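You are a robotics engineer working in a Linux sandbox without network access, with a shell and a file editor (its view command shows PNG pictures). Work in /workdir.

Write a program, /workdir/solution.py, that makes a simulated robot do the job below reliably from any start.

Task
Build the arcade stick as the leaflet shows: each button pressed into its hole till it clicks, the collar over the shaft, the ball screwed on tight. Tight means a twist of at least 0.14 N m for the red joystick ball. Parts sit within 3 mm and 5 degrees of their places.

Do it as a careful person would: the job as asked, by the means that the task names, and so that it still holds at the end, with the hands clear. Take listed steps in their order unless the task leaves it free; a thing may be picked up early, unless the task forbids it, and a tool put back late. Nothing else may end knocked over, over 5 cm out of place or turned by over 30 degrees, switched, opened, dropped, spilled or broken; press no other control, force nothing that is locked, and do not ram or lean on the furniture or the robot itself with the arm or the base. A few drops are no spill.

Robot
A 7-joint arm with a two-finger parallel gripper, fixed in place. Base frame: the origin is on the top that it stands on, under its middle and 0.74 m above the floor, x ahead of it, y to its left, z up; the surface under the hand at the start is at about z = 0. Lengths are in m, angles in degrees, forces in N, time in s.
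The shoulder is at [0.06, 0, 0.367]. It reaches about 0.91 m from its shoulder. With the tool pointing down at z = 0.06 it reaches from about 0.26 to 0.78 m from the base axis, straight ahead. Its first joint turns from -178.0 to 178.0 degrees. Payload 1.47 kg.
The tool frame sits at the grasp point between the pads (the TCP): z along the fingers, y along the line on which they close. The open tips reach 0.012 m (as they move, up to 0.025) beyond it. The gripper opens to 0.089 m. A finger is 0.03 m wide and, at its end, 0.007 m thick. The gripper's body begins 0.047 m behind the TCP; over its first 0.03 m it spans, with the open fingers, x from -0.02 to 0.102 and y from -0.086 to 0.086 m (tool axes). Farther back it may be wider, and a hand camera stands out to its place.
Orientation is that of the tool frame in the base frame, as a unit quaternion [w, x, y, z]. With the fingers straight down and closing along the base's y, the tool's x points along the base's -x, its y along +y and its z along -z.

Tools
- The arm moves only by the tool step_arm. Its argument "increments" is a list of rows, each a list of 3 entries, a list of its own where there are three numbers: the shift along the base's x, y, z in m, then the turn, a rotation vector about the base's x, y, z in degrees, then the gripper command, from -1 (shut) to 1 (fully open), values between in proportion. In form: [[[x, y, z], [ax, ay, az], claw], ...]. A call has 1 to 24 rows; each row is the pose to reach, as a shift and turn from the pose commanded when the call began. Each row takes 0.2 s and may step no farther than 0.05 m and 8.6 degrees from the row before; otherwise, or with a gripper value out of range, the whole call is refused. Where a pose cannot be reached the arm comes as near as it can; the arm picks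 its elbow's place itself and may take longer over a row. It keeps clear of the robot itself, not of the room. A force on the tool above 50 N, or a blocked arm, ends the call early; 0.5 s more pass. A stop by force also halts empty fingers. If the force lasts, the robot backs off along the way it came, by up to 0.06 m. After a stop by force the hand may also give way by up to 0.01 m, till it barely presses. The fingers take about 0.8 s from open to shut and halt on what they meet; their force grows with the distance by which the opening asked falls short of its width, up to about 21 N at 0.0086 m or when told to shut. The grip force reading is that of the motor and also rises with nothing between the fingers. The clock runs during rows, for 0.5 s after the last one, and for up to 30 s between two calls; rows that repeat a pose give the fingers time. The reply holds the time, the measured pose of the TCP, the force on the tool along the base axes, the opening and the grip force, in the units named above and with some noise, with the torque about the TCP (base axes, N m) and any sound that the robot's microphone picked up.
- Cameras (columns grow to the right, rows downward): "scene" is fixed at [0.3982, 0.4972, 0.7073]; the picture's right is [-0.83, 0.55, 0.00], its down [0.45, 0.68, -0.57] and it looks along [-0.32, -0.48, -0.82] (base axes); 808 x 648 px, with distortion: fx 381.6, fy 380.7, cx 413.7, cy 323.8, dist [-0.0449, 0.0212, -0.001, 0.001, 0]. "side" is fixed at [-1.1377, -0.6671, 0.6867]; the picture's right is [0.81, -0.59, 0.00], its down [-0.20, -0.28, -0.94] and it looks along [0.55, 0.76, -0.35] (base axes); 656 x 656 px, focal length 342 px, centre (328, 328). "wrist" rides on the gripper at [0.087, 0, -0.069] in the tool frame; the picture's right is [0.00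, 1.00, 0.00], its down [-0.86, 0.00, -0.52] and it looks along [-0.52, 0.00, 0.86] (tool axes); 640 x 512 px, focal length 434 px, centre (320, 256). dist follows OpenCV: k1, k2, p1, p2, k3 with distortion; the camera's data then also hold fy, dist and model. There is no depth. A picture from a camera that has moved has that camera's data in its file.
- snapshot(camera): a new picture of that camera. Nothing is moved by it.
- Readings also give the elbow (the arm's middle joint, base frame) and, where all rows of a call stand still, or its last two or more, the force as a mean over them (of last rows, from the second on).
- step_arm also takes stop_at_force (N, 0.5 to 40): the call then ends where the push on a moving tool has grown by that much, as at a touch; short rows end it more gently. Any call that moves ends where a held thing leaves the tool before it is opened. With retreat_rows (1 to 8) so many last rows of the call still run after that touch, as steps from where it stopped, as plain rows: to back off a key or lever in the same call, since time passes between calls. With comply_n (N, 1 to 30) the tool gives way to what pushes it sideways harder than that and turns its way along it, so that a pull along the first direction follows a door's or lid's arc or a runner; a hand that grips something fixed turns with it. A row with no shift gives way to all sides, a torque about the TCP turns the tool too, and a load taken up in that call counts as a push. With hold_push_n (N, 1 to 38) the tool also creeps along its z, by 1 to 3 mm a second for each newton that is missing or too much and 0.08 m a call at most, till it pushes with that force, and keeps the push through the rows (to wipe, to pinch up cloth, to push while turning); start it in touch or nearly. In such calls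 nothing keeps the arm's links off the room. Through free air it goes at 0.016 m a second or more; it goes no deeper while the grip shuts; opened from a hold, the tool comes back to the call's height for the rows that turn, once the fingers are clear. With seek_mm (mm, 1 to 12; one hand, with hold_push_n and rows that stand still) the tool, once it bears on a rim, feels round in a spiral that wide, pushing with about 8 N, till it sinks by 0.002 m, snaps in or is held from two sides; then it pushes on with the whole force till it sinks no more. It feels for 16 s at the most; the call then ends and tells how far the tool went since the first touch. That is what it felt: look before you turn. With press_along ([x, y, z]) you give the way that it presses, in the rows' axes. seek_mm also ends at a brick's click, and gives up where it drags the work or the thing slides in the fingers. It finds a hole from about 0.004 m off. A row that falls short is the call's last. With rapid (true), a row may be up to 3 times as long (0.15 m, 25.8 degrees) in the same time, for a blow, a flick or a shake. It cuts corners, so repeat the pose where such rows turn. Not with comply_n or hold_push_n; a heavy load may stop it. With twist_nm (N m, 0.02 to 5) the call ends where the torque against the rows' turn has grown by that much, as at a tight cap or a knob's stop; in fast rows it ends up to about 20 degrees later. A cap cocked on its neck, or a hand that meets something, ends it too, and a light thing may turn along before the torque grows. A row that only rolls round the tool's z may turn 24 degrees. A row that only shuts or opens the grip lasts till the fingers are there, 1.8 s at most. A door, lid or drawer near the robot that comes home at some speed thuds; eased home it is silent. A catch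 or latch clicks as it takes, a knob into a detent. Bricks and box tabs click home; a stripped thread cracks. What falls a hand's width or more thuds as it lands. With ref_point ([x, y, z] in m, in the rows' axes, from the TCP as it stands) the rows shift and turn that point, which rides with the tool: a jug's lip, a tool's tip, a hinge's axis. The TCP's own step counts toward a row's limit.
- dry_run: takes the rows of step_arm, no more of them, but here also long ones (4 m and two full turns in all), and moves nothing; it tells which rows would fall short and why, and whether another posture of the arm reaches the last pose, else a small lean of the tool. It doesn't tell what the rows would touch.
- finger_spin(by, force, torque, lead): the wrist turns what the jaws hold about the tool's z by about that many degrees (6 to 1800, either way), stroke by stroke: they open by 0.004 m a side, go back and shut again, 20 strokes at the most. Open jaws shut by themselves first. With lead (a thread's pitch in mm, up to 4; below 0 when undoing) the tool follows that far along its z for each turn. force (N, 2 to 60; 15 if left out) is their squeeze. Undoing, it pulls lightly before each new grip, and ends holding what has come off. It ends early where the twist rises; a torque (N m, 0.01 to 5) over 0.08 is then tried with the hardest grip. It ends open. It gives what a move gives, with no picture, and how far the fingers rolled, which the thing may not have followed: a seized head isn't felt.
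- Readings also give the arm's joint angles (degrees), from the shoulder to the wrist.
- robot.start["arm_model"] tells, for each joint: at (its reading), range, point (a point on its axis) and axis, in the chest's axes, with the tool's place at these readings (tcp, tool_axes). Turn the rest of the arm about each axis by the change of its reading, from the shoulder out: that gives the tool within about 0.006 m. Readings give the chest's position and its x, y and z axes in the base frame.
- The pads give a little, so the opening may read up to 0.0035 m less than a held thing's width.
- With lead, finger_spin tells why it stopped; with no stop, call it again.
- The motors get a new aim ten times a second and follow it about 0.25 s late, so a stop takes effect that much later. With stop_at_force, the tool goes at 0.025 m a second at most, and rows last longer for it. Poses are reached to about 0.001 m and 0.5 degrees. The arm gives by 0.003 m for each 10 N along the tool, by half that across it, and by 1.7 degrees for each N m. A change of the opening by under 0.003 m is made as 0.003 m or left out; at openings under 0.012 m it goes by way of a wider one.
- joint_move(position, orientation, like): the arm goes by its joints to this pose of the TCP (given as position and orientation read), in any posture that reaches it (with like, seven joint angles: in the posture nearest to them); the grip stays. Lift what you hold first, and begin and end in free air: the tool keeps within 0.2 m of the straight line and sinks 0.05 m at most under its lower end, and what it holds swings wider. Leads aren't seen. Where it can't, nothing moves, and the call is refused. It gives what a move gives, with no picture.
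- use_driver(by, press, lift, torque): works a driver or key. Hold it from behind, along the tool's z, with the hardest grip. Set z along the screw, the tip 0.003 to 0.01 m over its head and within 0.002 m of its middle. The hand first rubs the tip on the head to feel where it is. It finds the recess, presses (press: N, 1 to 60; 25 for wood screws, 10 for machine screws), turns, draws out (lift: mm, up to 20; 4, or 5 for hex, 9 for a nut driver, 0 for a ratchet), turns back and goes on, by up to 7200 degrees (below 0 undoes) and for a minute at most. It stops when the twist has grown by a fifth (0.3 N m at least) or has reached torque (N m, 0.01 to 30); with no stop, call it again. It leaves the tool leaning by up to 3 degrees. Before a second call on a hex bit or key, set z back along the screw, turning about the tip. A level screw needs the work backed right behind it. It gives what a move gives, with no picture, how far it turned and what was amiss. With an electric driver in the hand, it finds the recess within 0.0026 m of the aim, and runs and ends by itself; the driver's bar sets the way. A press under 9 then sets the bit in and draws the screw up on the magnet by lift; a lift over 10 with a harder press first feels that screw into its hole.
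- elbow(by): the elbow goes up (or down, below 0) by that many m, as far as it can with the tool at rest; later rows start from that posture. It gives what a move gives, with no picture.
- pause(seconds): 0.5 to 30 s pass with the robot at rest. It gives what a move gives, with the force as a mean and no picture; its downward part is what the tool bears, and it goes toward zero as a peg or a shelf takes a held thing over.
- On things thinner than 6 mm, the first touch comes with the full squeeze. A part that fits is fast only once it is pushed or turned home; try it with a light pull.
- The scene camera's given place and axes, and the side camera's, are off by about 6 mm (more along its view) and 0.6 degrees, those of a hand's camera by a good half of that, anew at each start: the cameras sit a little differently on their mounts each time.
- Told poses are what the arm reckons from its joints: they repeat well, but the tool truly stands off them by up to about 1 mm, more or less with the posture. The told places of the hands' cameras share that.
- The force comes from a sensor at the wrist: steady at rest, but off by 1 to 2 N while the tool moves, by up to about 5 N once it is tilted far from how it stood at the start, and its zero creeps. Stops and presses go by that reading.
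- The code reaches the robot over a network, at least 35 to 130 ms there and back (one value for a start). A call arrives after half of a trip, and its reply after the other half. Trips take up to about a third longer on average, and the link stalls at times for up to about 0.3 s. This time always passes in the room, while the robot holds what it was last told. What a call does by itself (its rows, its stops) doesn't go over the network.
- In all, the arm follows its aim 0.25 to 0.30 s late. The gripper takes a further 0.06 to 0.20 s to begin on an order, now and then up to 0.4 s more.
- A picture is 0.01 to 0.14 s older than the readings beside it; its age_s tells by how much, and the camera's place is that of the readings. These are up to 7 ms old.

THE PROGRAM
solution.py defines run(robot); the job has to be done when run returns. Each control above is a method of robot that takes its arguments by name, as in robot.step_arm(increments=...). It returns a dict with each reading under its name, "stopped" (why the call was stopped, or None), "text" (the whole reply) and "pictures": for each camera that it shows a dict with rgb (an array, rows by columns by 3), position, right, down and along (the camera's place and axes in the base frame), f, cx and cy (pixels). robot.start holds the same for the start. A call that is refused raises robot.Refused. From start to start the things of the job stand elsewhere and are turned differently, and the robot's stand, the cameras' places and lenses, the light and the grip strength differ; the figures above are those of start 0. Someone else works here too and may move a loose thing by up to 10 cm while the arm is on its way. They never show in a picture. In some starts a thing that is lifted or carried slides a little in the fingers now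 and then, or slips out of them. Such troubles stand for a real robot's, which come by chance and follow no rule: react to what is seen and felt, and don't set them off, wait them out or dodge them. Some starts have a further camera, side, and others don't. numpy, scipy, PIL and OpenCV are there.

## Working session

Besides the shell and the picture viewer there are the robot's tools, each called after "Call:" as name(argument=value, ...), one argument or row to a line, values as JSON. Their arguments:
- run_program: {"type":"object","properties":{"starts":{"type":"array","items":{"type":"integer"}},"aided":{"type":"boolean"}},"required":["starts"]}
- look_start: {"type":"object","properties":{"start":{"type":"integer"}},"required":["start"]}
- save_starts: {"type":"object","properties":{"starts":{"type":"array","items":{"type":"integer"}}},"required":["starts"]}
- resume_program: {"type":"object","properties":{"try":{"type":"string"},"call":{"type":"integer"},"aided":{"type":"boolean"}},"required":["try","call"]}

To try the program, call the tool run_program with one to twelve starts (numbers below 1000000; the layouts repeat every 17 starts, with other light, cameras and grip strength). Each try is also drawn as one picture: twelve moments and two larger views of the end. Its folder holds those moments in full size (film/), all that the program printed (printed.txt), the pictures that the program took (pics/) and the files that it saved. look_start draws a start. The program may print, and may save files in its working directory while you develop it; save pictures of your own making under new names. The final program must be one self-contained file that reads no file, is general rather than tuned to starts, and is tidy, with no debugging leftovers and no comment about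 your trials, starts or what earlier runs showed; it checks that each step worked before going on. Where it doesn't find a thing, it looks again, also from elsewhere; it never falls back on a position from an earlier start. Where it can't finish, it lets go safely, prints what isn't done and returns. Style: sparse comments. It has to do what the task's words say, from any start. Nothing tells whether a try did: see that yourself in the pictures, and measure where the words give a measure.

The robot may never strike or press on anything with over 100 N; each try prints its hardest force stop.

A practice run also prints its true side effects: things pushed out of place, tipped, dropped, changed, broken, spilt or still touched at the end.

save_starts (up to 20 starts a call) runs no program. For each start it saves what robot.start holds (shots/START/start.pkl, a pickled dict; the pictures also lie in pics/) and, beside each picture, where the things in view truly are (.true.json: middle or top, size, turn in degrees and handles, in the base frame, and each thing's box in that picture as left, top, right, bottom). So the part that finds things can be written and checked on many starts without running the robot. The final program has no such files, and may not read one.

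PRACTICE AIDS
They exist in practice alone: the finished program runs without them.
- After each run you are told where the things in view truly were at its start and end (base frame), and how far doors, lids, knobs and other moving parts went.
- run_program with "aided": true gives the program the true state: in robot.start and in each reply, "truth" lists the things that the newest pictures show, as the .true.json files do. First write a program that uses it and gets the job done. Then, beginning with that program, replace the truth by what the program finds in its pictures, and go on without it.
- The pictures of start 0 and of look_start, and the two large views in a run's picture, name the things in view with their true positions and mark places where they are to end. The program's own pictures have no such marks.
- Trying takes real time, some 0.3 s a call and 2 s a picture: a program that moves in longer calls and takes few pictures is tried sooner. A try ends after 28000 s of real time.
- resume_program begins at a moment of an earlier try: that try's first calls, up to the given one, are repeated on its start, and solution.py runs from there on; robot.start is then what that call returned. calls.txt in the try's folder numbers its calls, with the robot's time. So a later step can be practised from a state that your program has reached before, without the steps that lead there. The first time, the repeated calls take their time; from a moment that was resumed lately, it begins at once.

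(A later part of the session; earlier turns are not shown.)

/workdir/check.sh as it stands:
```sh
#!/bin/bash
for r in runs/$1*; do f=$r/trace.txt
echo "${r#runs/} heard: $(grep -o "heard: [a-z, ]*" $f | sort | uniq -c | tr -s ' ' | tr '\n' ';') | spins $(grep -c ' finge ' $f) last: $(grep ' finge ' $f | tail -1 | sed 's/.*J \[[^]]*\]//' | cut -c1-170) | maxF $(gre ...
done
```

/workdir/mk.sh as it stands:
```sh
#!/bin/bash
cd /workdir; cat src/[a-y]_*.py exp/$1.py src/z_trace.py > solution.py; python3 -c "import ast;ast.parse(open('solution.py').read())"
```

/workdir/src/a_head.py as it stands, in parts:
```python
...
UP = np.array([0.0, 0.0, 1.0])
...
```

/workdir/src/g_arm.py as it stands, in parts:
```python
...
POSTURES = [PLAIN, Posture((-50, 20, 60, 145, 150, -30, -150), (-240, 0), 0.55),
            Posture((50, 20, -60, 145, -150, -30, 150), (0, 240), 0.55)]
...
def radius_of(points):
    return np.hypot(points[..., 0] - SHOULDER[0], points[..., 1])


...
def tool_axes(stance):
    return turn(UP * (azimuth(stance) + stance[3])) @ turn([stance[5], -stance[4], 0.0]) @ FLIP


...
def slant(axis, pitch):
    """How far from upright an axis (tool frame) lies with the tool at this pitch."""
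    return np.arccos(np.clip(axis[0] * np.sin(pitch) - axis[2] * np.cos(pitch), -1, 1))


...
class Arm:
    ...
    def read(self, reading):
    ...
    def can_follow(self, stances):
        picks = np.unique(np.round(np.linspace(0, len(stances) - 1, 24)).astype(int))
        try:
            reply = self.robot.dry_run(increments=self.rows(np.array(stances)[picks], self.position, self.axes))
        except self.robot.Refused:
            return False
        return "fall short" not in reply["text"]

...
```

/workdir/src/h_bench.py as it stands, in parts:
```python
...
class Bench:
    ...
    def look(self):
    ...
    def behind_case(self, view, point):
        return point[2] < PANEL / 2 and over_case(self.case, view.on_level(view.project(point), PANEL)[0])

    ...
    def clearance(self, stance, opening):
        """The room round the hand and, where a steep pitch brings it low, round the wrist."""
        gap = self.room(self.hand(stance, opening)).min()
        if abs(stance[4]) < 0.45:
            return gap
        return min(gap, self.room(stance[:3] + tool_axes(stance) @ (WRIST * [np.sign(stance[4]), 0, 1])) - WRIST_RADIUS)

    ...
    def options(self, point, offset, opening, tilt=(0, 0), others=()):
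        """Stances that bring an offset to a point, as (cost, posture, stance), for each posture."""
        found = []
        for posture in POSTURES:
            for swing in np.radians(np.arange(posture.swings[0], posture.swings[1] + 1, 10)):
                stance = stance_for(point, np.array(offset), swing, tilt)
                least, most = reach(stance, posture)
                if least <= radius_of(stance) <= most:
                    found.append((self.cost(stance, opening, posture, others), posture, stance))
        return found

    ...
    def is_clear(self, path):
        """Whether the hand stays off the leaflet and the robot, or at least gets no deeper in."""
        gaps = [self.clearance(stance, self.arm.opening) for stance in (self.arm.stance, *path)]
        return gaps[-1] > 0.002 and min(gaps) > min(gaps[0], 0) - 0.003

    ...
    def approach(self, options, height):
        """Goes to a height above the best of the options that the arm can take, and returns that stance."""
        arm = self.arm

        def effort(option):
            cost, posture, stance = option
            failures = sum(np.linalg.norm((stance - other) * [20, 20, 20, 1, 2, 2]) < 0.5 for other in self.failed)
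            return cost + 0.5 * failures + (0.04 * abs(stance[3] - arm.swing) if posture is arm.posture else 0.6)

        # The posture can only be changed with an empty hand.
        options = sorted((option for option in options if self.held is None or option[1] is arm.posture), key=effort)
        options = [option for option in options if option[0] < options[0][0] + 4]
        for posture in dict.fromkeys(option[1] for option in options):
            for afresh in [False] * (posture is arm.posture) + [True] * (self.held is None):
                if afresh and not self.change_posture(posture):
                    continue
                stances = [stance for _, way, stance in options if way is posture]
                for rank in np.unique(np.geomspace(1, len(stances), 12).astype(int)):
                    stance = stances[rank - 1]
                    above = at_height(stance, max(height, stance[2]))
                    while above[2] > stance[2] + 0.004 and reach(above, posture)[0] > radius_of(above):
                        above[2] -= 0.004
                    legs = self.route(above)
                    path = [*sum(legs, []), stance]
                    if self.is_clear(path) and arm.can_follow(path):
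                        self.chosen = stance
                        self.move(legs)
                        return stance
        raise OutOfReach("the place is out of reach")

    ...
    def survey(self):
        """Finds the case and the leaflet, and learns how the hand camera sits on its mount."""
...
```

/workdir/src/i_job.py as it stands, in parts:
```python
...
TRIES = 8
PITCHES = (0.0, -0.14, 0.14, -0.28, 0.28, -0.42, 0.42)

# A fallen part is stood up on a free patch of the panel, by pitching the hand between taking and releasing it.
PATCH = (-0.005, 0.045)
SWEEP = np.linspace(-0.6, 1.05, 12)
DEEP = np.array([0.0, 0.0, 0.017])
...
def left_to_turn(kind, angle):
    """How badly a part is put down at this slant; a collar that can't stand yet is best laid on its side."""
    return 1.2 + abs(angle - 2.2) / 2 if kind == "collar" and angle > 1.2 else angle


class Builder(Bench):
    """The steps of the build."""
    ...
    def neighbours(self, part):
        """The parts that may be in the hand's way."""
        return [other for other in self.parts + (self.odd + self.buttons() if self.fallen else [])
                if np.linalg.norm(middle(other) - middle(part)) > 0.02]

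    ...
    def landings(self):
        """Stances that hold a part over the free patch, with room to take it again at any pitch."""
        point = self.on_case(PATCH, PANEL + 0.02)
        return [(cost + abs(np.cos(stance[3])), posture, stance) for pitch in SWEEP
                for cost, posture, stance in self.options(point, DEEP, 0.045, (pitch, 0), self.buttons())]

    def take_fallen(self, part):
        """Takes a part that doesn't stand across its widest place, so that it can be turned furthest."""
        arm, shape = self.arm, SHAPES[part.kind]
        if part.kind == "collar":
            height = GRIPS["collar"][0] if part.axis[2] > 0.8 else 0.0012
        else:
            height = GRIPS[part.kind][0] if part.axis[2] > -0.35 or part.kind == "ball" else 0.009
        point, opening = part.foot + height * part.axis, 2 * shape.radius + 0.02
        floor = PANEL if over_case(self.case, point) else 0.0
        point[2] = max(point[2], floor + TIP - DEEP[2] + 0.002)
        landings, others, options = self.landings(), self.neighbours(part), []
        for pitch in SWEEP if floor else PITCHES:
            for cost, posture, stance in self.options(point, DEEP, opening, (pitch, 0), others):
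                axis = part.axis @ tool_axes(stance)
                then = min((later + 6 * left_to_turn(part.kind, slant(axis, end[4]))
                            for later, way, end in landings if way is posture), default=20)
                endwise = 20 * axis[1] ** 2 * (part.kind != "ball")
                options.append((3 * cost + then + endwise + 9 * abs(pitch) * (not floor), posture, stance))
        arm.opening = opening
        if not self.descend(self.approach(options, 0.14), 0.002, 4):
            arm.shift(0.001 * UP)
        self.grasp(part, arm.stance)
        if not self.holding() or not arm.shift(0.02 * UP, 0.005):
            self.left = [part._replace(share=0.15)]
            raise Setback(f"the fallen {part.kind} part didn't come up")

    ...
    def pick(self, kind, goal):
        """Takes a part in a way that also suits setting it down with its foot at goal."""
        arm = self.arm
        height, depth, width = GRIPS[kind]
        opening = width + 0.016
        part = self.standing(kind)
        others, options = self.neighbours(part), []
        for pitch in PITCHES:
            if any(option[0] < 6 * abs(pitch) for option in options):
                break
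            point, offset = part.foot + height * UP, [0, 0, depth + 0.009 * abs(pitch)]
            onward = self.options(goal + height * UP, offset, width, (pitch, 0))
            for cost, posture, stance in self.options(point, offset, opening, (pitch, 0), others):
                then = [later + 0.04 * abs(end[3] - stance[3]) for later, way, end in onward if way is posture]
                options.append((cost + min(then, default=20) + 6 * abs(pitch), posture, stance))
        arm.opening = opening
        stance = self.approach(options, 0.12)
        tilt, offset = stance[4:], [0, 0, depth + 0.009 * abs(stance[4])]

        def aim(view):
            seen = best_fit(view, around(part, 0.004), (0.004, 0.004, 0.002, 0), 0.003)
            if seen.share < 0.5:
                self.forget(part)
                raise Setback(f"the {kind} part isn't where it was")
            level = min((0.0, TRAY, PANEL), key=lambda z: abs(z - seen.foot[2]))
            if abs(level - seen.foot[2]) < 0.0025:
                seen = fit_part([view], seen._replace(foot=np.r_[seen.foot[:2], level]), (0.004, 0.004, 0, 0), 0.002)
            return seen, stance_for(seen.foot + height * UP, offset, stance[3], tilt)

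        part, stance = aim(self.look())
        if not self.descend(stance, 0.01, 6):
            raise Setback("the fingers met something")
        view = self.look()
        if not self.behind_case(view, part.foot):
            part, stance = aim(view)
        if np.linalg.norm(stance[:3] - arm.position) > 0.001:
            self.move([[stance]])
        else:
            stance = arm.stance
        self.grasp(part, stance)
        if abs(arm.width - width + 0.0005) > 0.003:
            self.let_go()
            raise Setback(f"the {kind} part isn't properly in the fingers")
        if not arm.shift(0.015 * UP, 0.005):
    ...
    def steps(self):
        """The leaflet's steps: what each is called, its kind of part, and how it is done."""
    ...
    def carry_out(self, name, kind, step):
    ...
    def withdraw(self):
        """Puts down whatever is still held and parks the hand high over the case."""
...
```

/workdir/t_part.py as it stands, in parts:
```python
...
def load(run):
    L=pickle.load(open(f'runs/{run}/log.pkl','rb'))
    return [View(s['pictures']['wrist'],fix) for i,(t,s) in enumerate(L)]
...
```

View /workdir/v/m.jpg

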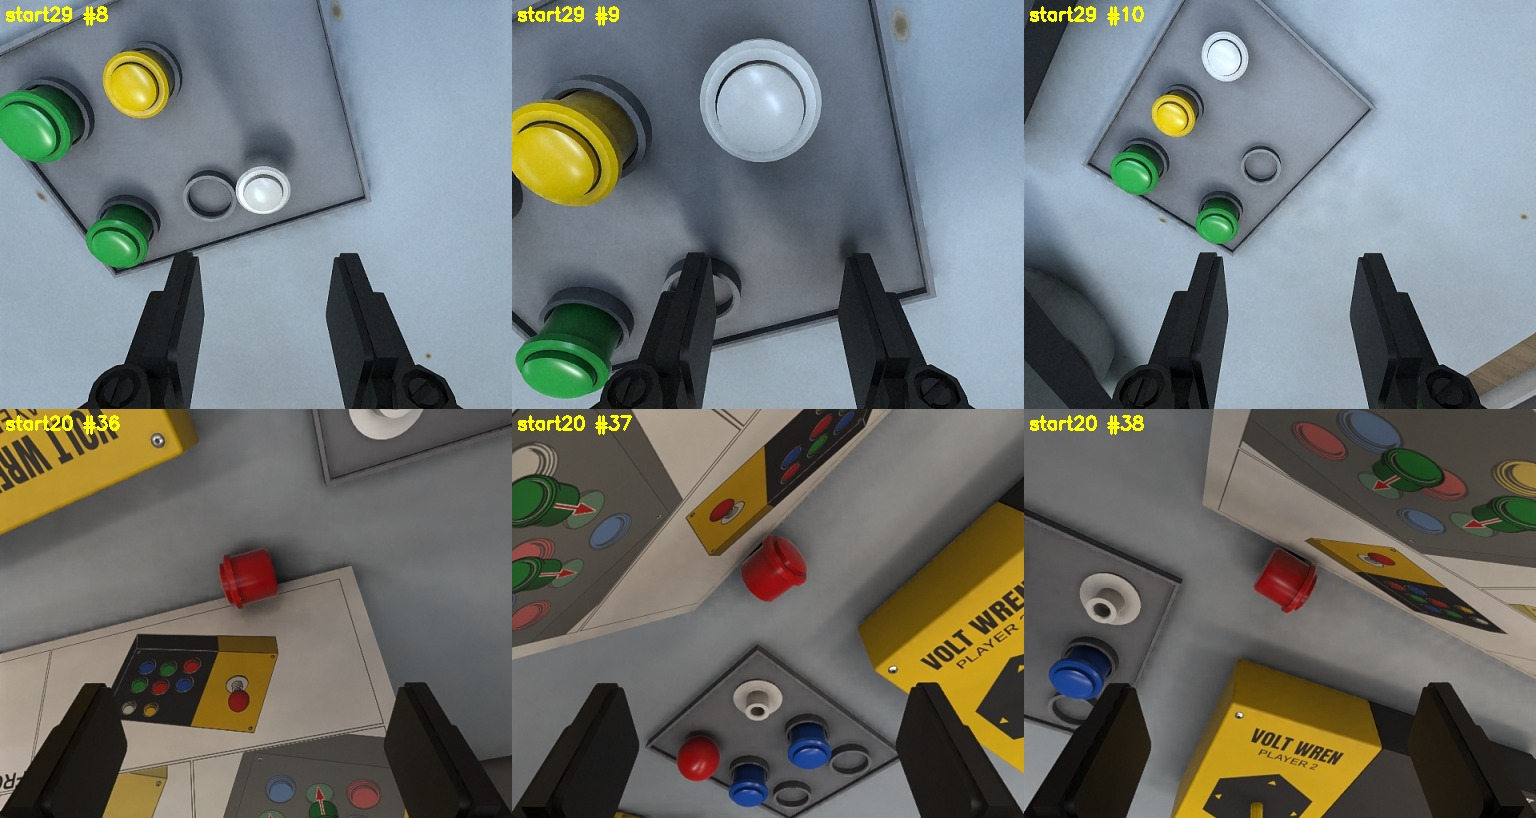

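```bash
cd /workdir && python3 - <<'E'
def sub(f,a,b,n=1):
    s=open(f).read(); assert s.count(a)==n,(f,a,s.count(a)); open(f,'w').write(s.replace(a,b))
h,i='src/h_bench.py','src/i_job.py'
sub(h,'''                if least <= radius_of(stance) <= most:
''','''                if least <= radius_of(stance) <= most and self.clearance(stance, opening) > -0.008:
''')
sub(h,'''                    path = [*sum(legs, []), stance]
                    if self.is_clear(path) and arm.can_follow(path):''','''                    path = sum(legs, [])
                    if self.is_clear(path) and arm.can_follow([*path, stance]):''')
sub(i,'''PITCHES = (0.0, -0.14, 0.14, -0.28, 0.28, -0.42, 0.42)
''','''PITCHES = (0.0, -0.14, 0.14, -0.28, 0.28, -0.42, 0.42)
OFF_CENTRE = (0.0, -0.006, 0.006)
''')
sub(i,'''        landings, others, options = self.landings(), self.neighbours(part), []
        for pitch in SWEEP if floor else PITCHES:
            for cost, posture, stance in self.options(point, DEEP, opening, (pitch, 0), others):
                axis = part.axis @ tool_axes(stance)
                then = min((later + 6 * left_to_turn(part.kind, slant(axis, end[4]))
                            for later, way, end in landings if way is posture), default=20)
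                endwise = 20 * axis[1] ** 2 * (part.kind != "ball")
                options.append((3 * cost + then + endwise + 9 * abs(pitch) * (not floor), posture, stance))
''','''        cheapest = {(way, end[4]): cost for cost, way, end in sorted(self.landings(), key=lambda option: -option[0])}
        others, options = self.neighbours(part), []
        for pitch, ahead in product(SWEEP if floor else PITCHES, OFF_CENTRE):
            for cost, posture, stance in self.options(point, DEEP + [ahead, 0, 0], opening, (pitch, 0), others):
                axis = part.axis @ tool_axes(stance)
                then = min((later + 6 * left_to_turn(part.kind, slant(axis, end))
                            for (way, end), later in cheapest.items() if way is posture), default=20)
                awkward = 20 * axis[1] ** 2 * (part.kind != "ball") + 300 * abs(ahead) + 9 * abs(pitch) * (not floor)
                options.append((3 * cost + then + awkward, posture, stance))
''')
sub(i,'''        others, options = self.neighbours(part), []
        for pitch in PITCHES:
            if any(option[0] < 6 * abs(pitch) for option in options):
                break
            point, offset = part.foot + height * UP, [0, 0, depth + 0.009 * abs(pitch)]
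''','''        point, others, options = part.foot + height * UP, self.neighbours(part), []
        for ahead, pitch in product(OFF_CENTRE if kind in self.fallen else [0.0], PITCHES):
            awkward, offset = 6 * abs(pitch) + 100 * abs(ahead), [ahead, 0, depth + 0.009 * abs(pitch)]
            if any(option[0] < awkward for option in options):
                continue
''')
sub(i,"options.append((cost + min(then, default=20) + 6 * abs(pitch), posture, stance))","options.append((cost + min(then, default=20) + awkward, posture, stance))")
sub(i,'''        tilt, offset = stance[4:], [0, 0, depth + 0.009 * abs(stance[4])]
''','''        tilt, offset = stance[4:], (point - stance[:3]) @ tool_axes(stance)
''')
sub(i,'''        part, stance = aim(self.look())
        if not self.descend''','''        view = self.look()
        if kind not in self.fallen or not self.behind_case(view, part.foot):
            part, stance = aim(view)
        if not self.descend''')
E
awk 'length>120 {print FILENAME": "$0}' src/[a-y]*.py; sed -n '/def pick/,/def holding/p' src/i_job.py; grep -n "snap wrist\|>> pick\|>> take_fallen" runs/023_start20/trace.txt | sed -n '44,50p'; grep -n "step_\|joint" runs/023_start20/calls.txt | head -3; grep -n -A3 "PRACTICE DROP" runs/023_start29/trace.txt | cut -c1-100
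```

```text
    def pick(self, kind, goal):
        """Takes a part in a way that also suits setting it down with its foot at goal."""
        arm = self.arm
        height, depth, width = GRIPS[kind]
        opening = width + 0.016
        part = self.standing(kind)
        point, others, options = part.foot + height * UP, self.neighbours(part), []
        for ahead, pitch in product(OFF_CENTRE if kind in self.fallen else [0.0], PITCHES):
            awkward, offset = 6 * abs(pitch) + 100 * abs(ahead), [ahead, 0, depth + 0.009 * abs(pitch)]
            if any(option[0] < awkward for option in options):
                continue
            onward = self.options(goal + height * UP, offset, width, (pitch, 0))
            for cost, posture, stance in self.options(point, offset, opening, (pitch, 0), others):
                then = [later + 0.04 * abs(end[3] - stance[3]) for later, way, end in onward if way is posture]
                options.append((cost + min(then, default=20) + awkward, posture, stance))
        arm.opening = opening
        stance = self.approach(options, 0.12)
        tilt, offset = stance[4:], (point - stance[:3]) @ tool_axes(stance)

        def aim(view):
            seen = best_fit(view, around(part, 0.004), (0.004, 0.004, 0.002, 0), 0.003)
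            if seen.share < 0.5:
                self.forget(part)
                raise Setback(f"the {kind} part isn't where it was")
            level = min((0.0, TRAY, PANEL), key=lambda z: abs(z - seen.foot[2]))
            if abs(level - seen.foot[2]) < 0.0025:
                seen = fit_part([view], seen._replace(foot=np.r_[seen.foot[:2], level]), (0.004, 0.004, 0, 0), 0.002)
            return seen, stance_for(seen.foot + height * UP, offset, stance[3], tilt)

        view = self.look()
        if kind not in self.fallen or not self.behind_case(view, part.foot):
            part, stance = aim(view)
        if not self.descend(stance, 0.01, 6):
            raise Setback("the fingers met something")
        view = self.look()
        if not self.behind_case(view, part.foot):
            part, stance = aim(view)
        if np.linalg.norm(stance[:3] - arm.position) > 0.001:
            self.move([[stance]])
        else:
            stance = arm.stance
        self.grasp(part, stance)
        if abs(arm.width - width + 0.0005) > 0.003:
            self.let_go()
            raise Setback(f"the {kind} part isn't properly in the fingers")
        if not arm.shift(0.015 * UP, 0.005):
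            raise Setback(f"the {kind} part didn't come up")

    def holding(self):
355:151 snap wrist #39
363:154 snap wrist #40
365:155 snap wrist #41
368:>> pick red
374:158 snap wrist #42
378:161 snap wrist #43
383:165 snap wrist #44
1:1 1.3 s step_arm
3:3 3.7 s joint_move
5:5 5.0 s step_arm
149:!! hover PRACTICE DROP
150->> recover yellow False
151-68 step_ 4  t=90.1 [ 336.8 -196.5  162.6] F [-0.4 -0.1  0.1] Tz 0.0 w=0.0 J [-10, -6, -25, 155, 
152->> inspect
```

```bash
cd /workdir && cat > exp/res.py <<'E'


_CASES = [((0.255, 0.318), [0, 1], 'red', 2), ((0.337, -0.196), [0], 'yellow', 1)]
def run(robot):
    p = np.array(robot.start['position'])
    _, seated, kind, n = min(_CASES, key=lambda c: np.linalg.norm(p[:2] - c[0]))
    b = Builder(robot); b.seated = list(seated)
    b.arm.posture = POSTURES[0 if abs(robot.start['joint angles'][4]) < 75 else 1 if robot.start['joint angles'][4] > 0 else 2]
    b.carry_out("survey", None, lambda again: b.survey())
    b.fallen[kind] = p
    for step in list(b.steps())[len(seated):len(seated) + n]:
        print(step[0], b.carry_out(*step))
    b.withdraw()
E
./mk.sh res
```

```text
(no output)
```

Call:
resume_program(
  try="023_start20",
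  call=77,
  aided=true,
)

```text
start 20: the program ran to its end; ended at 324 s after 114 calls; force stops 0; side effects: none; picture: runs/024_start20/film.png
truly, at the start (base frame, m): arcade stick case middle [0.295, 0.209, 0.041], turned -85.0 degrees; white dust collar middle [0.375, 0.449, 0.013], turned -90.0 degrees; red joystick ball middle [0.375, 0.521, 0.022], turned -90.0 degrees; large red snap-in button middle [0.265, 0.521, 0.02], turned -90.0 degrees; large blue snap-in button middle [0.32, 0.449, 0.02], turned -90.0 degrees; large green snap-in button middle [0.271, -0.008, 0.02], turned -92.0 degrees; large red snap-in button middle [0.265, 0.449, 0.02], turned -90.0 degrees; large blue snap-in button middle [0.32, 0.521, 0.02], turned -90.0 degrees; large green snap-in button middle [0.268, -0.08, 0.02], turned -92.0 degrees; small yellow snap-in button middle [0.374, -0.1, 0.02], turned -156.0 degrees; small white snap-in button middle [0.362, -0.031, 0.02], turned 87.0 degrees; arcade stick leaflet middle [0.553, 0.208, 0.133], turned -91.0 degrees; button tray middle [0.324, -0.046, 0.006], turned -92.0 degrees
truly, at the end (base frame, m): arcade stick case middle [0.295, 0.209, 0.041], turned -85.0 degrees; white dust collar middle [0.375, 0.449, 0.013], turned -90.0 degrees; red joystick ball middle [0.375, 0.521, 0.022], turned -90.0 degrees; large red snap-in button middle [0.304, 0.154, 0.042], turned -122.0 degrees; large blue snap-in button middle [0.32, 0.449, 0.02], turned -90.0 degrees; large green snap-in button middle [0.271, -0.008, 0.02], turned -92.0 degrees; large red snap-in button middle [0.246, 0.193, 0.042], turned 84.0 degrees; large blue snap-in button middle [0.32, 0.521, 0.02], turned -90.0 degrees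; large green snap-in button middle [0.268, -0.08, 0.02], turned -92.0 degrees; small yellow snap-in button middle [0.355, 0.158, 0.042], turned -114.0 degrees; small white snap-in button middle [0.359, 0.114, 0.042], turned 112.0 degrees; arcade stick leaflet middle [0.553, 0.208, 0.133], turned -91.0 degrees; button tray middle [0.324, -0.046, 0.006], turned -92.0 degrees; stick parts tray middle [0.32, 0.485, 0.007], turned -90.0 degrees
red button True
red button True
real 268 s, cpu 53 s
```

Call:
resume_program(
  try="023_start29",
  call=68,
  aided=true,
)

```text
start 29: the program ran to its end; ended at 172 s after 51 calls; force stops 0; side effects: none; picture: runs/025_start29/film.png
truly, at the start (base frame, m): arcade stick case middle [0.364, -0.107, 0.041], turned -139.0 degrees; white dust collar middle [0.541, 0.009, 0.013], turned -135.0 degrees; red joystick ball middle [0.592, 0.06, 0.022], turned -135.0 degrees; large red snap-in button middle [0.514, 0.137, 0.02], turned -135.0 degrees; large blue snap-in button middle [0.502, 0.048, 0.02], turned -135.0 degrees; large green snap-in button middle [0.171, -0.226, 0.02], turned -140.0 degrees; large red snap-in button middle [0.463, 0.086, 0.02], turned -135.0 degrees; large blue snap-in button middle [0.553, 0.099, 0.02], turned -135.0 degrees; large green snap-in button middle [0.116, -0.272, 0.02], turned -140.0 degrees; small yellow snap-in button middle [0.206, -0.268, 0.02], turned -140.0 degrees; small white snap-in button middle [0.176, -0.338, 0.02], turned 123.0 degrees; stick parts tray middle [0.528, 0.073, 0.007], turned -135.0 degrees; arcade stick leaflet middle [0.536, -0.262, 0.133], turned -130.0 degrees
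truly, at the end (base frame, m): arcade stick case middle [0.364, -0.107, 0.041], turned -139.0 degrees; white dust collar middle [0.541, 0.009, 0.013], turned -135.0 degrees; red joystick ball middle [0.592, 0.06, 0.022], turned -135.0 degrees; large red snap-in button middle [0.514, 0.137, 0.02], turned -135.0 degrees; large blue snap-in button middle [0.502, 0.048, 0.02], turned -135.0 degrees; large green snap-in button middle [0.171, -0.226, 0.02], turned -140.0 degrees; large red snap-in button middle [0.463, 0.086, 0.02], turned -135.0 degrees; large blue snap-in button middle [0.553, 0.099, 0.02], turned -135.0 degrees; large green snap-in button middle [0.116, -0.272, 0.02], turned -140.0 degrees; small yellow snap-in button middle [0.358, -0.186, 0.042], turned -43.0 degrees; small white snap-in button middle [0.325, -0.214, 0.042], turned 95.0 degrees; arcade stick leaflet middle [0.536, -0.262, 0.133], turned -130.0 degrees; stick parts tray middle [0.528, 0.073, 0.007], turned -135.0 degrees; button tray middle [0.179, -0.291, 0.006], turned -140.0 degrees
yellow button True
real 119 s, cpu 24 s
```

```bash
cd /workdir && rm -rf src_bak_025 && cp -r src src_bak_025 && ./check.sh 024; ./check.sh 025; ./check.sh 023 | sed 's/last:.*|/|/'; python3 - <<'E'
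import pickle,glob,numpy as np
for d in sorted(glob.glob('/workdir/runs/02[2345]*')):
    M=pickle.load(open(d+'/meta.pkl','rb')); last={}
    for m in M:
        for t in m['truth'] or []:
            if any(w in t['name'] for w in ('leaflet','tray','case','mug','spool','shirt')):
                c=np.array(t['centre']); k=t['name']
                if k in last and np.linalg.norm(c-last[k][0])>0.004 and 'spool' not in k and '022_start35' not in d and '022_start17' not in d: print(d[14:],k,'calls',last[k][1],m['n'],np.round((c-last[k][0])*1000))
                last[k]=(c,m['n'])
E
./mk.sh drop4
```

```text
024_start20 heard:  2 heard: snap; | spins 0 last:  | maxF 21
025_start29 heard:  1 heard: snap; | spins 0 last:  | maxF 19
023_start17 heard:  8 heard: snap; 1 heard: thud; | spins 3 | maxF 27
023_start19 heard:  8 heard: snap; 3 heard: thud; | spins 3 | maxF 30
023_start20 heard:  3 heard: snap; 1 heard: thud; | spins 0 | maxF 20
023_start22 heard:  8 heard: snap; 2 heard: thud; | spins 3 | maxF 31
023_start27 heard:  1 heard: snap; | spins 0 | maxF 21
023_start29 heard:  1 heard: snap; 1 heard: thud; | spins 0 | maxF 23
023_start34 heard:  8 heard: snap; 2 heard: thud; | spins 3 | maxF 32
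023_start35 heard:  8 heard: snap; 2 heard: thud; | spins 3 | maxF 22
022_start12 folded yellow t-shirt calls 21 21 [ 10.  -4. -21.]
022_start12 folded yellow t-shirt calls 21 24 [-10.   4.  21.]
022_start12 folded yellow t-shirt calls 24 24 [ 10.  -4. -21.]
022_start12 folded yellow t-shirt calls 24 27 [-10.   4.  21.]
022_start12 folded yellow t-shirt calls 27 27 [ 10.  -4. -21.]
022_start12 folded yellow t-shirt calls 27 32 [-10.   4.  21.]
022_start12 folded yellow t-shirt calls 46 46 [ 10.  -4. -21.]
022_start12 folded yellow t-shirt calls 46 49 [-10.   4.  21.]
022_start12 folded yellow t-shirt calls 49 49 [ 10.  -4. -21.]
022_start12 folded yellow t-shirt calls 49 229 [-10.   4.  21.]
022_start12 folded yellow t-shirt calls 346 346 [ 10.  -4. -21.]
022_start12 folded yellow t-shirt calls 346 349 [-10.   4.  21.]
022_start12 folded yellow t-shirt calls 349 349 [ 10.  -4. -21.]
022_start12 folded yellow t-shirt calls 349 369 [-10.   4.  21.]
022_start12 folded yellow t-shirt calls 369 369 [ 10.  -4. -21.]
022_start12 folded yellow t-shirt calls 369 372 [-10.   4.  21.]
022_start12 folded yellow t-shirt calls 372 372 [ 10.  -4. -21.]
022_start12 folded yellow t-shirt calls 372 375 [-10.   4.  21.]
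022_start12 folded yellow t-shirt calls 375 375 [ 10.  -4. -21.]
022_start12 folded yellow t-shirt calls 375 463 [-10.   4.  21.]
022_start12 folded yellow t-shirt calls 463 463 [ 10.  -4. -21.]
022_start12 folded yellow t-shirt calls 463 466 [-10.   4.  21.]
022_start12 folded yellow t-shirt calls 466 466 [ 10.  -4. -21.]
022_start12 folded yellow t-shirt calls 466 469 [-10.   4.  21.]
022_start12 folded yellow t-shirt calls 469 469 [ 10.  -4. -21.]
022_start12 folded yellow t-shirt calls 469 472 [-10.   4.  21.]
022_start12 folded yellow t-shirt calls 472 472 [ 10.  -4. -21.]
022_start12 folded yellow t-shirt calls 472 476 [-10.   4.  21.]
022_start12 folded yellow t-shirt calls 476 476 [ 10.  -4. -21.]
022_start12 folded yellow t-shirt calls 476 479 [-10.   4.  21.]
022_start12 folded yellow t-shirt calls 479 479 [ 10.  -4. -21.]
022_start12 folded yellow t-shirt calls 479 499 [-10.   4.  21.]
022_start12 folded yellow t-shirt calls 499 499 [ 10.  -4. -21.]
022_start12 folded yellow t-shirt calls 499 502 [-10.   4.  21.]
022_start12 folded yellow t-shirt calls 502 502 [ 10.  -4. -21.]
022_start12 folded yellow t-shirt calls 502 505 [-10.   4.  21.]
022_start12 folded yellow t-shirt calls 505 505 [ 10.  -4. -21.]
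022_start12 folded yellow t-shirt calls 505 541 [-10.   4.  21.]
022_start12 folded yellow t-shirt calls 541 541 [ 10.  -4. -21.]
022_start12 folded yellow t-shirt calls 541 545 [-10.   4.  21.]
022_start12 folded yellow t-shirt calls 545 545 [ 10.  -4. -21.]
022_start33 folded yellow t-shirt calls 18 18 [ 10.  -4. -21.]
022_start33 folded yellow t-shirt calls 18 21 [-10.   4.  21.]
022_start33 folded yellow t-shirt calls 21 21 [ 10.  -4. -21.]
022_start33 folded yellow t-shirt calls 21 24 [-10.   4.  21.]
022_start33 folded yellow t-shirt calls 24 24 [ 10.  -4. -21.]
022_start33 folded yellow t-shirt calls 24 30 [-10.   4.  21.]
022_start33 folded yellow t-shirt calls 30 30 [ 10.  -4. -21.]
022_start33 folded yellow t-shirt calls 30 32 [-10.   4.  21.]
022_start33 folded yellow t-shirt calls 32 32 [ 10.  -4. -21.]
022_start33 folded yellow t-shirt calls 32 36 [-10.   4.  21.]
022_start33 folded yellow t-shirt calls 36 36 [ 10.  -4. -21.]
022_start33 folded yellow t-shirt calls 36 43 [-10.   4.  21.]
022_start33 folded yellow t-shirt calls 43 43 [ 10.  -4. -21.]
022_start33 folded yellow t-shirt calls 43 46 [-10.   4.  21.]
022_start33 folded yellow t-shirt calls 46 46 [ 10.  -4. -21.]
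022_start33 folded yellow t-shirt calls 46 54 [-10.   4.  21.]
022_start33 folded yellow t-shirt calls 161 161 [ 10.  -4. -21.]
022_start33 folded yellow t-shirt calls 161 164 [-10.   4.  21.]
022_start33 folded yellow t-shirt calls 164 164 [ 10.  -4. -21.]
022_start33 folded yellow t-shirt calls 164 171 [-10.   4.  21.]
022_start33 folded yellow t-shirt calls 182 182 [ 10.  -4. -21.]
022_start33 folded yellow t-shirt calls 182 185 [-10.   4.  21.]
022_start33 folded yellow t-shirt calls 185 185 [ 10.  -4. -21.]
022_start36 folded yellow t-shirt calls 18 18 [ 10.   5. -21.]
022_start36 folded yellow t-shirt calls 18 23 [-10.  -5.  21.]
022_start36 folded yellow t-shirt calls 23 23 [ 10.   5. -21.]
022_start36 folded yellow t-shirt calls 23 26 [-10.  -5.  21.]
022_start36 folded yellow t-shirt calls 26 26 [ 10.   5. -21.]
022_start36 folded yellow t-shirt calls 26 31 [-10.  -5.  21.]
022_start36 folded yellow t-shirt calls 31 31 [ 10.   5. -21.]
022_start36 folded yellow t-shirt calls 31 33 [-10.  -5.  21.]
022_start36 folded yellow t-shirt calls 33 33 [ 10.   5. -21.]
022_start36 folded yellow t-shirt calls 33 37 [-10.  -5.  21.]
022_start36 folded yellow t-shirt calls 37 37 [ 10.   5. -21.]
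022_start36 folded yellow t-shirt calls 37 44 [-10.  -5.  21.]
022_start36 folded yellow t-shirt calls 44 44 [ 10.   5. -21.]
022_start36 folded yellow t-shirt calls 44 47 [-10.  -5.  21.]
022_start36 folded yellow t-shirt calls 47 47 [ 10.   5. -21.]
022_start36 folded yellow t-shirt calls 47 54 [-10.  -5.  21.]
022_start36 folded yellow t-shirt calls 54 54 [ 10.   5. -21.]
022_start36 folded yellow t-shirt calls 54 58 [-10.  -5.  21.]
022_start36 folded yellow t-shirt calls 58 58 [ 10.   5. -21.]
022_start36 folded yellow t-shirt calls 58 324 [-10.  -5.  21.]
022_start36 folded yellow t-shirt calls 324 324 [ 10.   5. -21.]
022_start36 folded yellow t-shirt calls 324 327 [-10.  -5.  21.]
022_start36 folded yellow t-shirt calls 327 327 [ 10.   5. -21.]
022_start36 folded yellow t-shirt calls 327 345 [-10.  -5.  21.]
022_start36 folded yellow t-shirt calls 345 345 [ 10.   5. -21.]
022_start36 folded yellow t-shirt calls 345 348 [-10.  -5.  21.]
022_start36 folded yellow t-shirt calls 348 348 [ 10.   5. -21.]
022_start36 folded yellow t-shirt calls 348 367 [-10.  -5.  21.]
022_start36 folded yellow t-shirt calls 367 367 [ 10.   5. -21.]
022_start36 folded yellow t-shirt calls 367 370 [-10.  -5.  21.]
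022_start36 folded yellow t-shirt calls 370 370 [ 10.   5. -21.]
022_start36 folded yellow t-shirt calls 370 374 [-10.  -5.  21.]
022_start36 folded yellow t-shirt calls 374 374 [ 10.   5. -21.]
022_start36 folded yellow t-shirt calls 374 434 [-10.  -5.  21.]
022_start36 folded yellow t-shirt calls 434 434 [ 10.   5. -21.]
022_start36 folded yellow t-shirt calls 434 438 [-10.  -5.  21.]
022_start36 folded yellow t-shirt calls 438 438 [ 10.   5. -21.]
023_start19 folded yellow t-shirt calls 21 21 [ 10.   5. -21.]
023_start19 folded yellow t-shirt calls 21 26 [-10.  -5.  21.]
023_start19 folded yellow t-shirt calls 26 26 [ 10.   5. -21.]
023_start19 folded yellow t-shirt calls 26 29 [-10.  -5.  21.]
023_start19 folded yellow t-shirt calls 29 29 [ 10.   5. -21.]
023_start19 folded yellow t-shirt calls 29 38 [-10.  -5.  21.]
023_start19 folded yellow t-shirt calls 38 38 [ 10.   5. -21.]
023_start19 folded yellow t-shirt calls 38 45 [-10.  -5.  21.]
023_start19 folded yellow t-shirt calls 45 45 [ 10.   5. -21.]
023_start19 folded yellow t-shirt calls 45 48 [-10.  -5.  21.]
023_start19 folded yellow t-shirt calls 48 48 [ 10.   5. -21.]
023_start19 folded yellow t-shirt calls 48 51 [-10.  -5.  21.]
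023_start19 folded yellow t-shirt calls 51 51 [ 10.   5. -21.]
023_start19 folded yellow t-shirt calls 51 55 [-10.  -5.  21.]
023_start19 folded yellow t-shirt calls 55 55 [ 10.   5. -21.]
023_start19 folded yellow t-shirt calls 55 111 [-10.  -5.  21.]
023_start19 folded yellow t-shirt calls 111 111 [ 10.   5. -21.]
023_start19 folded yellow t-shirt calls 111 113 [-10.  -5.  21.]
023_start19 folded yellow t-shirt calls 113 113 [ 10.   5. -21.]
023_start19 folded yellow t-shirt calls 113 117 [-10.  -5.  21.]
023_start19 folded yellow t-shirt calls 117 117 [ 10.   5. -21.]
023_start19 folded yellow t-shirt calls 117 124 [-10.  -5.  21.]
023_start19 folded yellow t-shirt calls 124 124 [ 10.   5. -21.]
023_start19 folded yellow t-shirt calls 124 127 [-10.  -5.  21.]
023_start19 folded yellow t-shirt calls 127 127 [ 10.   5. -21.]
023_start19 folded yellow t-shirt calls 127 135 [-10.  -5.  21.]
023_start19 folded yellow t-shirt calls 135 135 [ 10.   5. -21.]
023_start19 folded yellow t-shirt calls 135 138 [-10.  -5.  21.]
023_start19 folded yellow t-shirt calls 138 138 [ 10.   5. -21.]
023_start19 folded yellow t-shirt calls 138 234 [-10.  -5.  21.]
023_start19 folded yellow t-shirt calls 234 234 [ 10.   5. -21.]
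023_start19 folded yellow t-shirt calls 234 237 [-10.  -5.  21.]
023_start19 folded yellow t-shirt calls 237 237 [ 10.   5. -21.]
023_start19 folded yellow t-shirt calls 237 266 [-10.  -5.  21.]
023_start19 folded yellow t-shirt calls 266 266 [ 10.   5. -21.]
023_start19 folded yellow t-shirt calls 266 269 [-10.  -5.  21.]
023_start19 folded yellow t-shirt calls 269 269 [ 10.   5. -21.]
023_start19 folded yellow t-shirt calls 269 272 [-10.  -5.  21.]
023_start19 folded yellow t-shirt calls 272 272 [ 10.   5. -21.]
023_start19 folded yellow t-shirt calls 272 275 [-10.  -5.  21.]
023_start19 folded yellow t-shirt calls 275 275 [ 10.   5. -21.]
023_start19 folded yellow t-shirt calls 275 278 [-10.  -5.  21.]
023_start19 folded yellow t-shirt calls 278 278 [ 10.   5. -21.]
023_start19 folded yellow t-shirt calls 278 305 [-10.  -5.  21.]
023_start19 folded yellow t-shirt calls 305 305 [ 10.   5. -21.]
023_start19 folded yellow t-shirt calls 305 308 [-10.  -5.  21.]
023_start19 folded yellow t-shirt calls 308 308 [ 10.   5. -21.]
023_start19 folded yellow t-shirt calls 308 311 [-10.  -5.  21.]
023_start19 folded yellow t-shirt calls 311 311 [ 10.   5. -21.]
023_start19 folded yellow t-shirt calls 311 370 [-10.  -5.  21.]
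023_start19 folded yellow t-shirt calls 370 370 [ 10.   5. -21.]
023_start19 folded yellow t-shirt calls 370 374 [-10.  -5.  21.]
023_start19 folded yellow t-shirt calls 374 374 [ 10.   5. -21.]
023_start20 folded yellow t-shirt calls 18 18 [ 10.   5. -21.]
023_start20 folded yellow t-shirt calls 18 23 [-10.  -5.  21.]
023_start20 folded yellow t-shirt calls 23 23 [ 10.   5. -21.]
023_start20 folded yellow t-shirt calls 23 26 [-10.  -5.  21.]
023_start20 folded yellow t-shirt calls 26 26 [ 10.   5. -21.]
023_start20 folded yellow t-shirt calls 26 31 [-10.  -5.  21.]
023_start20 folded yellow t-shirt calls 31 31 [ 10.   5. -21.]
023_start20 folded yellow t-shirt calls 31 33 [-10.  -5.  21.]
023_start20 folded yellow t-shirt calls 33 33 [ 10.   5. -21.]
023_start20 folded yellow t-shirt calls 33 37 [-10.  -5.  21.]
023_start20 folded yellow t-shirt calls 37 37 [ 10.   5. -21.]
023_start20 folded yellow t-shirt calls 37 44 [-10.  -5.  21.]
023_start20 folded yellow t-shirt calls 44 44 [ 10.   5. -21.]
023_start20 folded yellow t-shirt calls 44 47 [-10.  -5.  21.]
023_start20 folded yellow t-shirt calls 47 47 [ 10.   5. -21.]
023_start20 folded yellow t-shirt calls 47 54 [-10.  -5.  21.]
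023_start20 folded yellow t-shirt calls 151 151 [ 10.   5. -21.]
023_start20 folded yellow t-shirt calls 151 180 [-10.  -5.  21.]
023_start20 folded yellow t-shirt calls 207 207 [ 10.   5. -21.]
023_start20 folded yellow t-shirt calls 207 234 [-10.  -5.  21.]
023_start20 folded yellow t-shirt calls 234 234 [ 10.   5. -21.]
023_start20 folded yellow t-shirt calls 234 264 [-10.  -5.  21.]
023_start20 folded yellow t-shirt calls 264 264 [ 10.   5. -21.]
023_start20 folded yellow t-shirt calls 264 293 [-10.  -5.  21.]
023_start20 folded yellow t-shirt calls 293 293 [ 10.   5. -21.]
023_start20 folded yellow t-shirt calls 293 321 [-10.  -5.  21.]
023_start20 folded yellow t-shirt calls 321 321 [ 10.   5. -21.]
023_start35 folded yellow t-shirt calls 21 21 [ 10.  -5. -21.]
023_start35 folded yellow t-shirt calls 21 24 [-10.   5.  21.]
023_start35 folded yellow t-shirt calls 24 24 [ 10.  -5. -21.]
023_start35 folded yellow t-shirt calls 24 27 [-10.   5.  21.]
023_start35 folded yellow t-shirt calls 27 27 [ 10.  -5. -21.]
023_start35 folded yellow t-shirt calls 27 37 [-10.   5.  21.]
023_start35 folded yellow t-shirt calls 37 37 [ 10.  -5. -21.]
023_start35 folded yellow t-shirt calls 37 44 [-10.   5.  21.]
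023_start35 folded yellow t-shirt calls 44 44 [ 10.  -5. -21.]
023_start35 folded yellow t-shirt calls 44 47 [-10.   5.  21.]
023_start35 folded yellow t-shirt calls 47 47 [ 10.  -5. -21.]
023_start35 folded yellow t-shirt calls 47 50 [-10.   5.  21.]
023_start35 folded yellow t-shirt calls 50 50 [ 10.  -5. -21.]
023_start35 folded yellow t-shirt calls 50 54 [-10.   5.  21.]
023_start35 folded yellow t-shirt calls 54 54 [ 10.  -5. -21.]
023_start35 folded yellow t-shirt calls 54 57 [-10.   5.  21.]
023_start35 folded yellow t-shirt calls 57 57 [ 10.  -5. -21.]
023_start35 folded yellow t-shirt calls 57 63 [-10.   5.  21.]
023_start35 folded yellow t-shirt calls 63 63 [ 10.  -5. -21.]
023_start35 folded yellow t-shirt calls 63 70 [-10.   5.  21.]
023_start35 folded yellow t-shirt calls 70 70 [ 10.  -5. -21.]
023_start35 folded yellow t-shirt calls 70 73 [-10.   5.  21.]
023_start35 folded yellow t-shirt calls 73 73 [ 10.  -5. -21.]
023_start35 folded yellow t-shirt calls 73 76 [-10.   5.  21.]
023_start35 folded yellow t-shirt calls 76 76 [ 10.  -5. -21.]
023_start35 folded yellow t-shirt calls 76 80 [-10.   5.  21.]
023_start35 folded yellow t-shirt calls 80 80 [ 10.  -5. -21.]
023_start35 folded yellow t-shirt calls 80 117 [-10.   5.  21.]
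023_start35 folded yellow t-shirt calls 117 117 [ 10.  -5. -21.]
023_start35 folded yellow t-shirt calls 117 119 [-10.   5.  21.]
023_start35 folded yellow t-shirt calls 119 119 [ 10.  -5. -21.]
023_start35 folded yellow t-shirt calls 119 123 [-10.   5.  21.]
023_start35 folded yellow t-shirt calls 123 123 [ 10.  -5. -21.]
023_start35 folded yellow t-shirt calls 123 130 [-10.   5.  21.]
023_start35 folded yellow t-shirt calls 130 130 [ 10.  -5. -21.]
023_start35 folded yellow t-shirt calls 130 133 [-10.   5.  21.]
023_start35 folded yellow t-shirt calls 133 133 [ 10.  -5. -21.]
023_start35 folded yellow t-shirt calls 133 140 [-10.   5.  21.]
023_start35 folded yellow t-shirt calls 140 140 [ 10.  -5. -21.]
023_start35 folded yellow t-shirt calls 140 144 [-10.   5.  21.]
023_start35 folded yellow t-shirt calls 144 144 [ 10.  -5. -21.]
023_start35 folded yellow t-shirt calls 144 183 [-10.   5.  21.]
023_start35 folded yellow t-shirt calls 183 183 [ 10.  -5. -21.]
023_start35 folded yellow t-shirt calls 183 187 [-10.   5.  21.]
023_start35 folded yellow t-shirt calls 187 187 [ 10.  -5. -21.]
023_start35 folded yellow t-shirt calls 187 202 [-10.   5.  21.]
023_start35 folded yellow t-shirt calls 202 202 [ 10.  -5. -21.]
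023_start35 folded yellow t-shirt calls 202 204 [-10.   5.  21.]
023_start35 folded yellow t-shirt calls 204 204 [ 10.  -5. -21.]
023_start35 folded yellow t-shirt calls 204 208 [-10.   5.  21.]
023_start35 folded yellow t-shirt calls 208 208 [ 10.  -5. -21.]
023_start35 folded yellow t-shirt calls 208 235 [-10.   5.  21.]
023_start35 folded yellow t-shirt calls 235 235 [ 10.  -5. -21.]
023_start35 folded yellow t-shirt calls 235 238 [-10.   5.  21.]
023_start35 folded yellow t-shirt calls 238 238 [ 10.  -5. -21.]
023_start35 folded yellow t-shirt calls 238 258 [-10.   5.  21.]
023_start35 folded yellow t-shirt calls 258 258 [ 10.  -5. -21.]
023_start35 folded yellow t-shirt calls 258 261 [-10.   5.  21.]
023_start35 folded yellow t-shirt calls 261 261 [ 10.  -5. -21.]
023_start35 folded yellow t-shirt calls 261 265 [-10.   5.  21.]
023_start35 folded yellow t-shirt calls 265 265 [ 10.  -5. -21.]
023_start35 folded yellow t-shirt calls 265 268 [-10.   5.  21.]
023_start35 folded yellow t-shirt calls 268 268 [ 10.  -5. -21.]
023_start35 folded yellow t-shirt calls 268 271 [-10.   5.  21.]
023_start35 folded yellow t-shirt calls 271 271 [ 10.  -5. -21.]
023_start35 folded yellow t-shirt calls 271 274 [-10.   5.  21.]
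023_start35 folded yellow t-shirt calls 274 274 [ 10.  -5. -21.]
023_start35 folded yellow t-shirt calls 274 336 [-10.   5.  21.]
023_start35 folded yellow t-shirt calls 347 347 [ 10.  -5. -21.]
023_start35 folded yellow t-shirt calls 347 350 [-10.   5.  21.]
023_start35 folded yellow t-shirt calls 350 350 [ 10.  -5. -21.]
023_start35 folded yellow t-shirt calls 350 354 [-10.   5.  21.]
023_start35 folded yellow t-shirt calls 354 354 [ 10.  -5. -21.]
023_start35 folded yellow t-shirt calls 354 358 [-10.   5.  21.]
023_start35 folded yellow t-shirt calls 358 358 [ 10.  -5. -21.]
023_start35 folded yellow t-shirt calls 358 361 [-10.   5.  21.]
023_start35 folded yellow t-shirt calls 361 361 [ 10.  -5. -21.]
023_start35 folded yellow t-shirt calls 361 367 [-10.   5.  21.]
023_start35 folded yellow t-shirt calls 367 367 [ 10.  -5. -21.]
023_start35 folded yellow t-shirt calls 367 369 [-10.   5.  21.]
023_start35 folded yellow t-shirt calls 369 369 [ 10.  -5. -21.]
023_start35 folded yellow t-shirt calls 369 373 [-10.   5.  21.]
023_start35 folded yellow t-shirt calls 373 373 [ 10.  -5. -21.]
```

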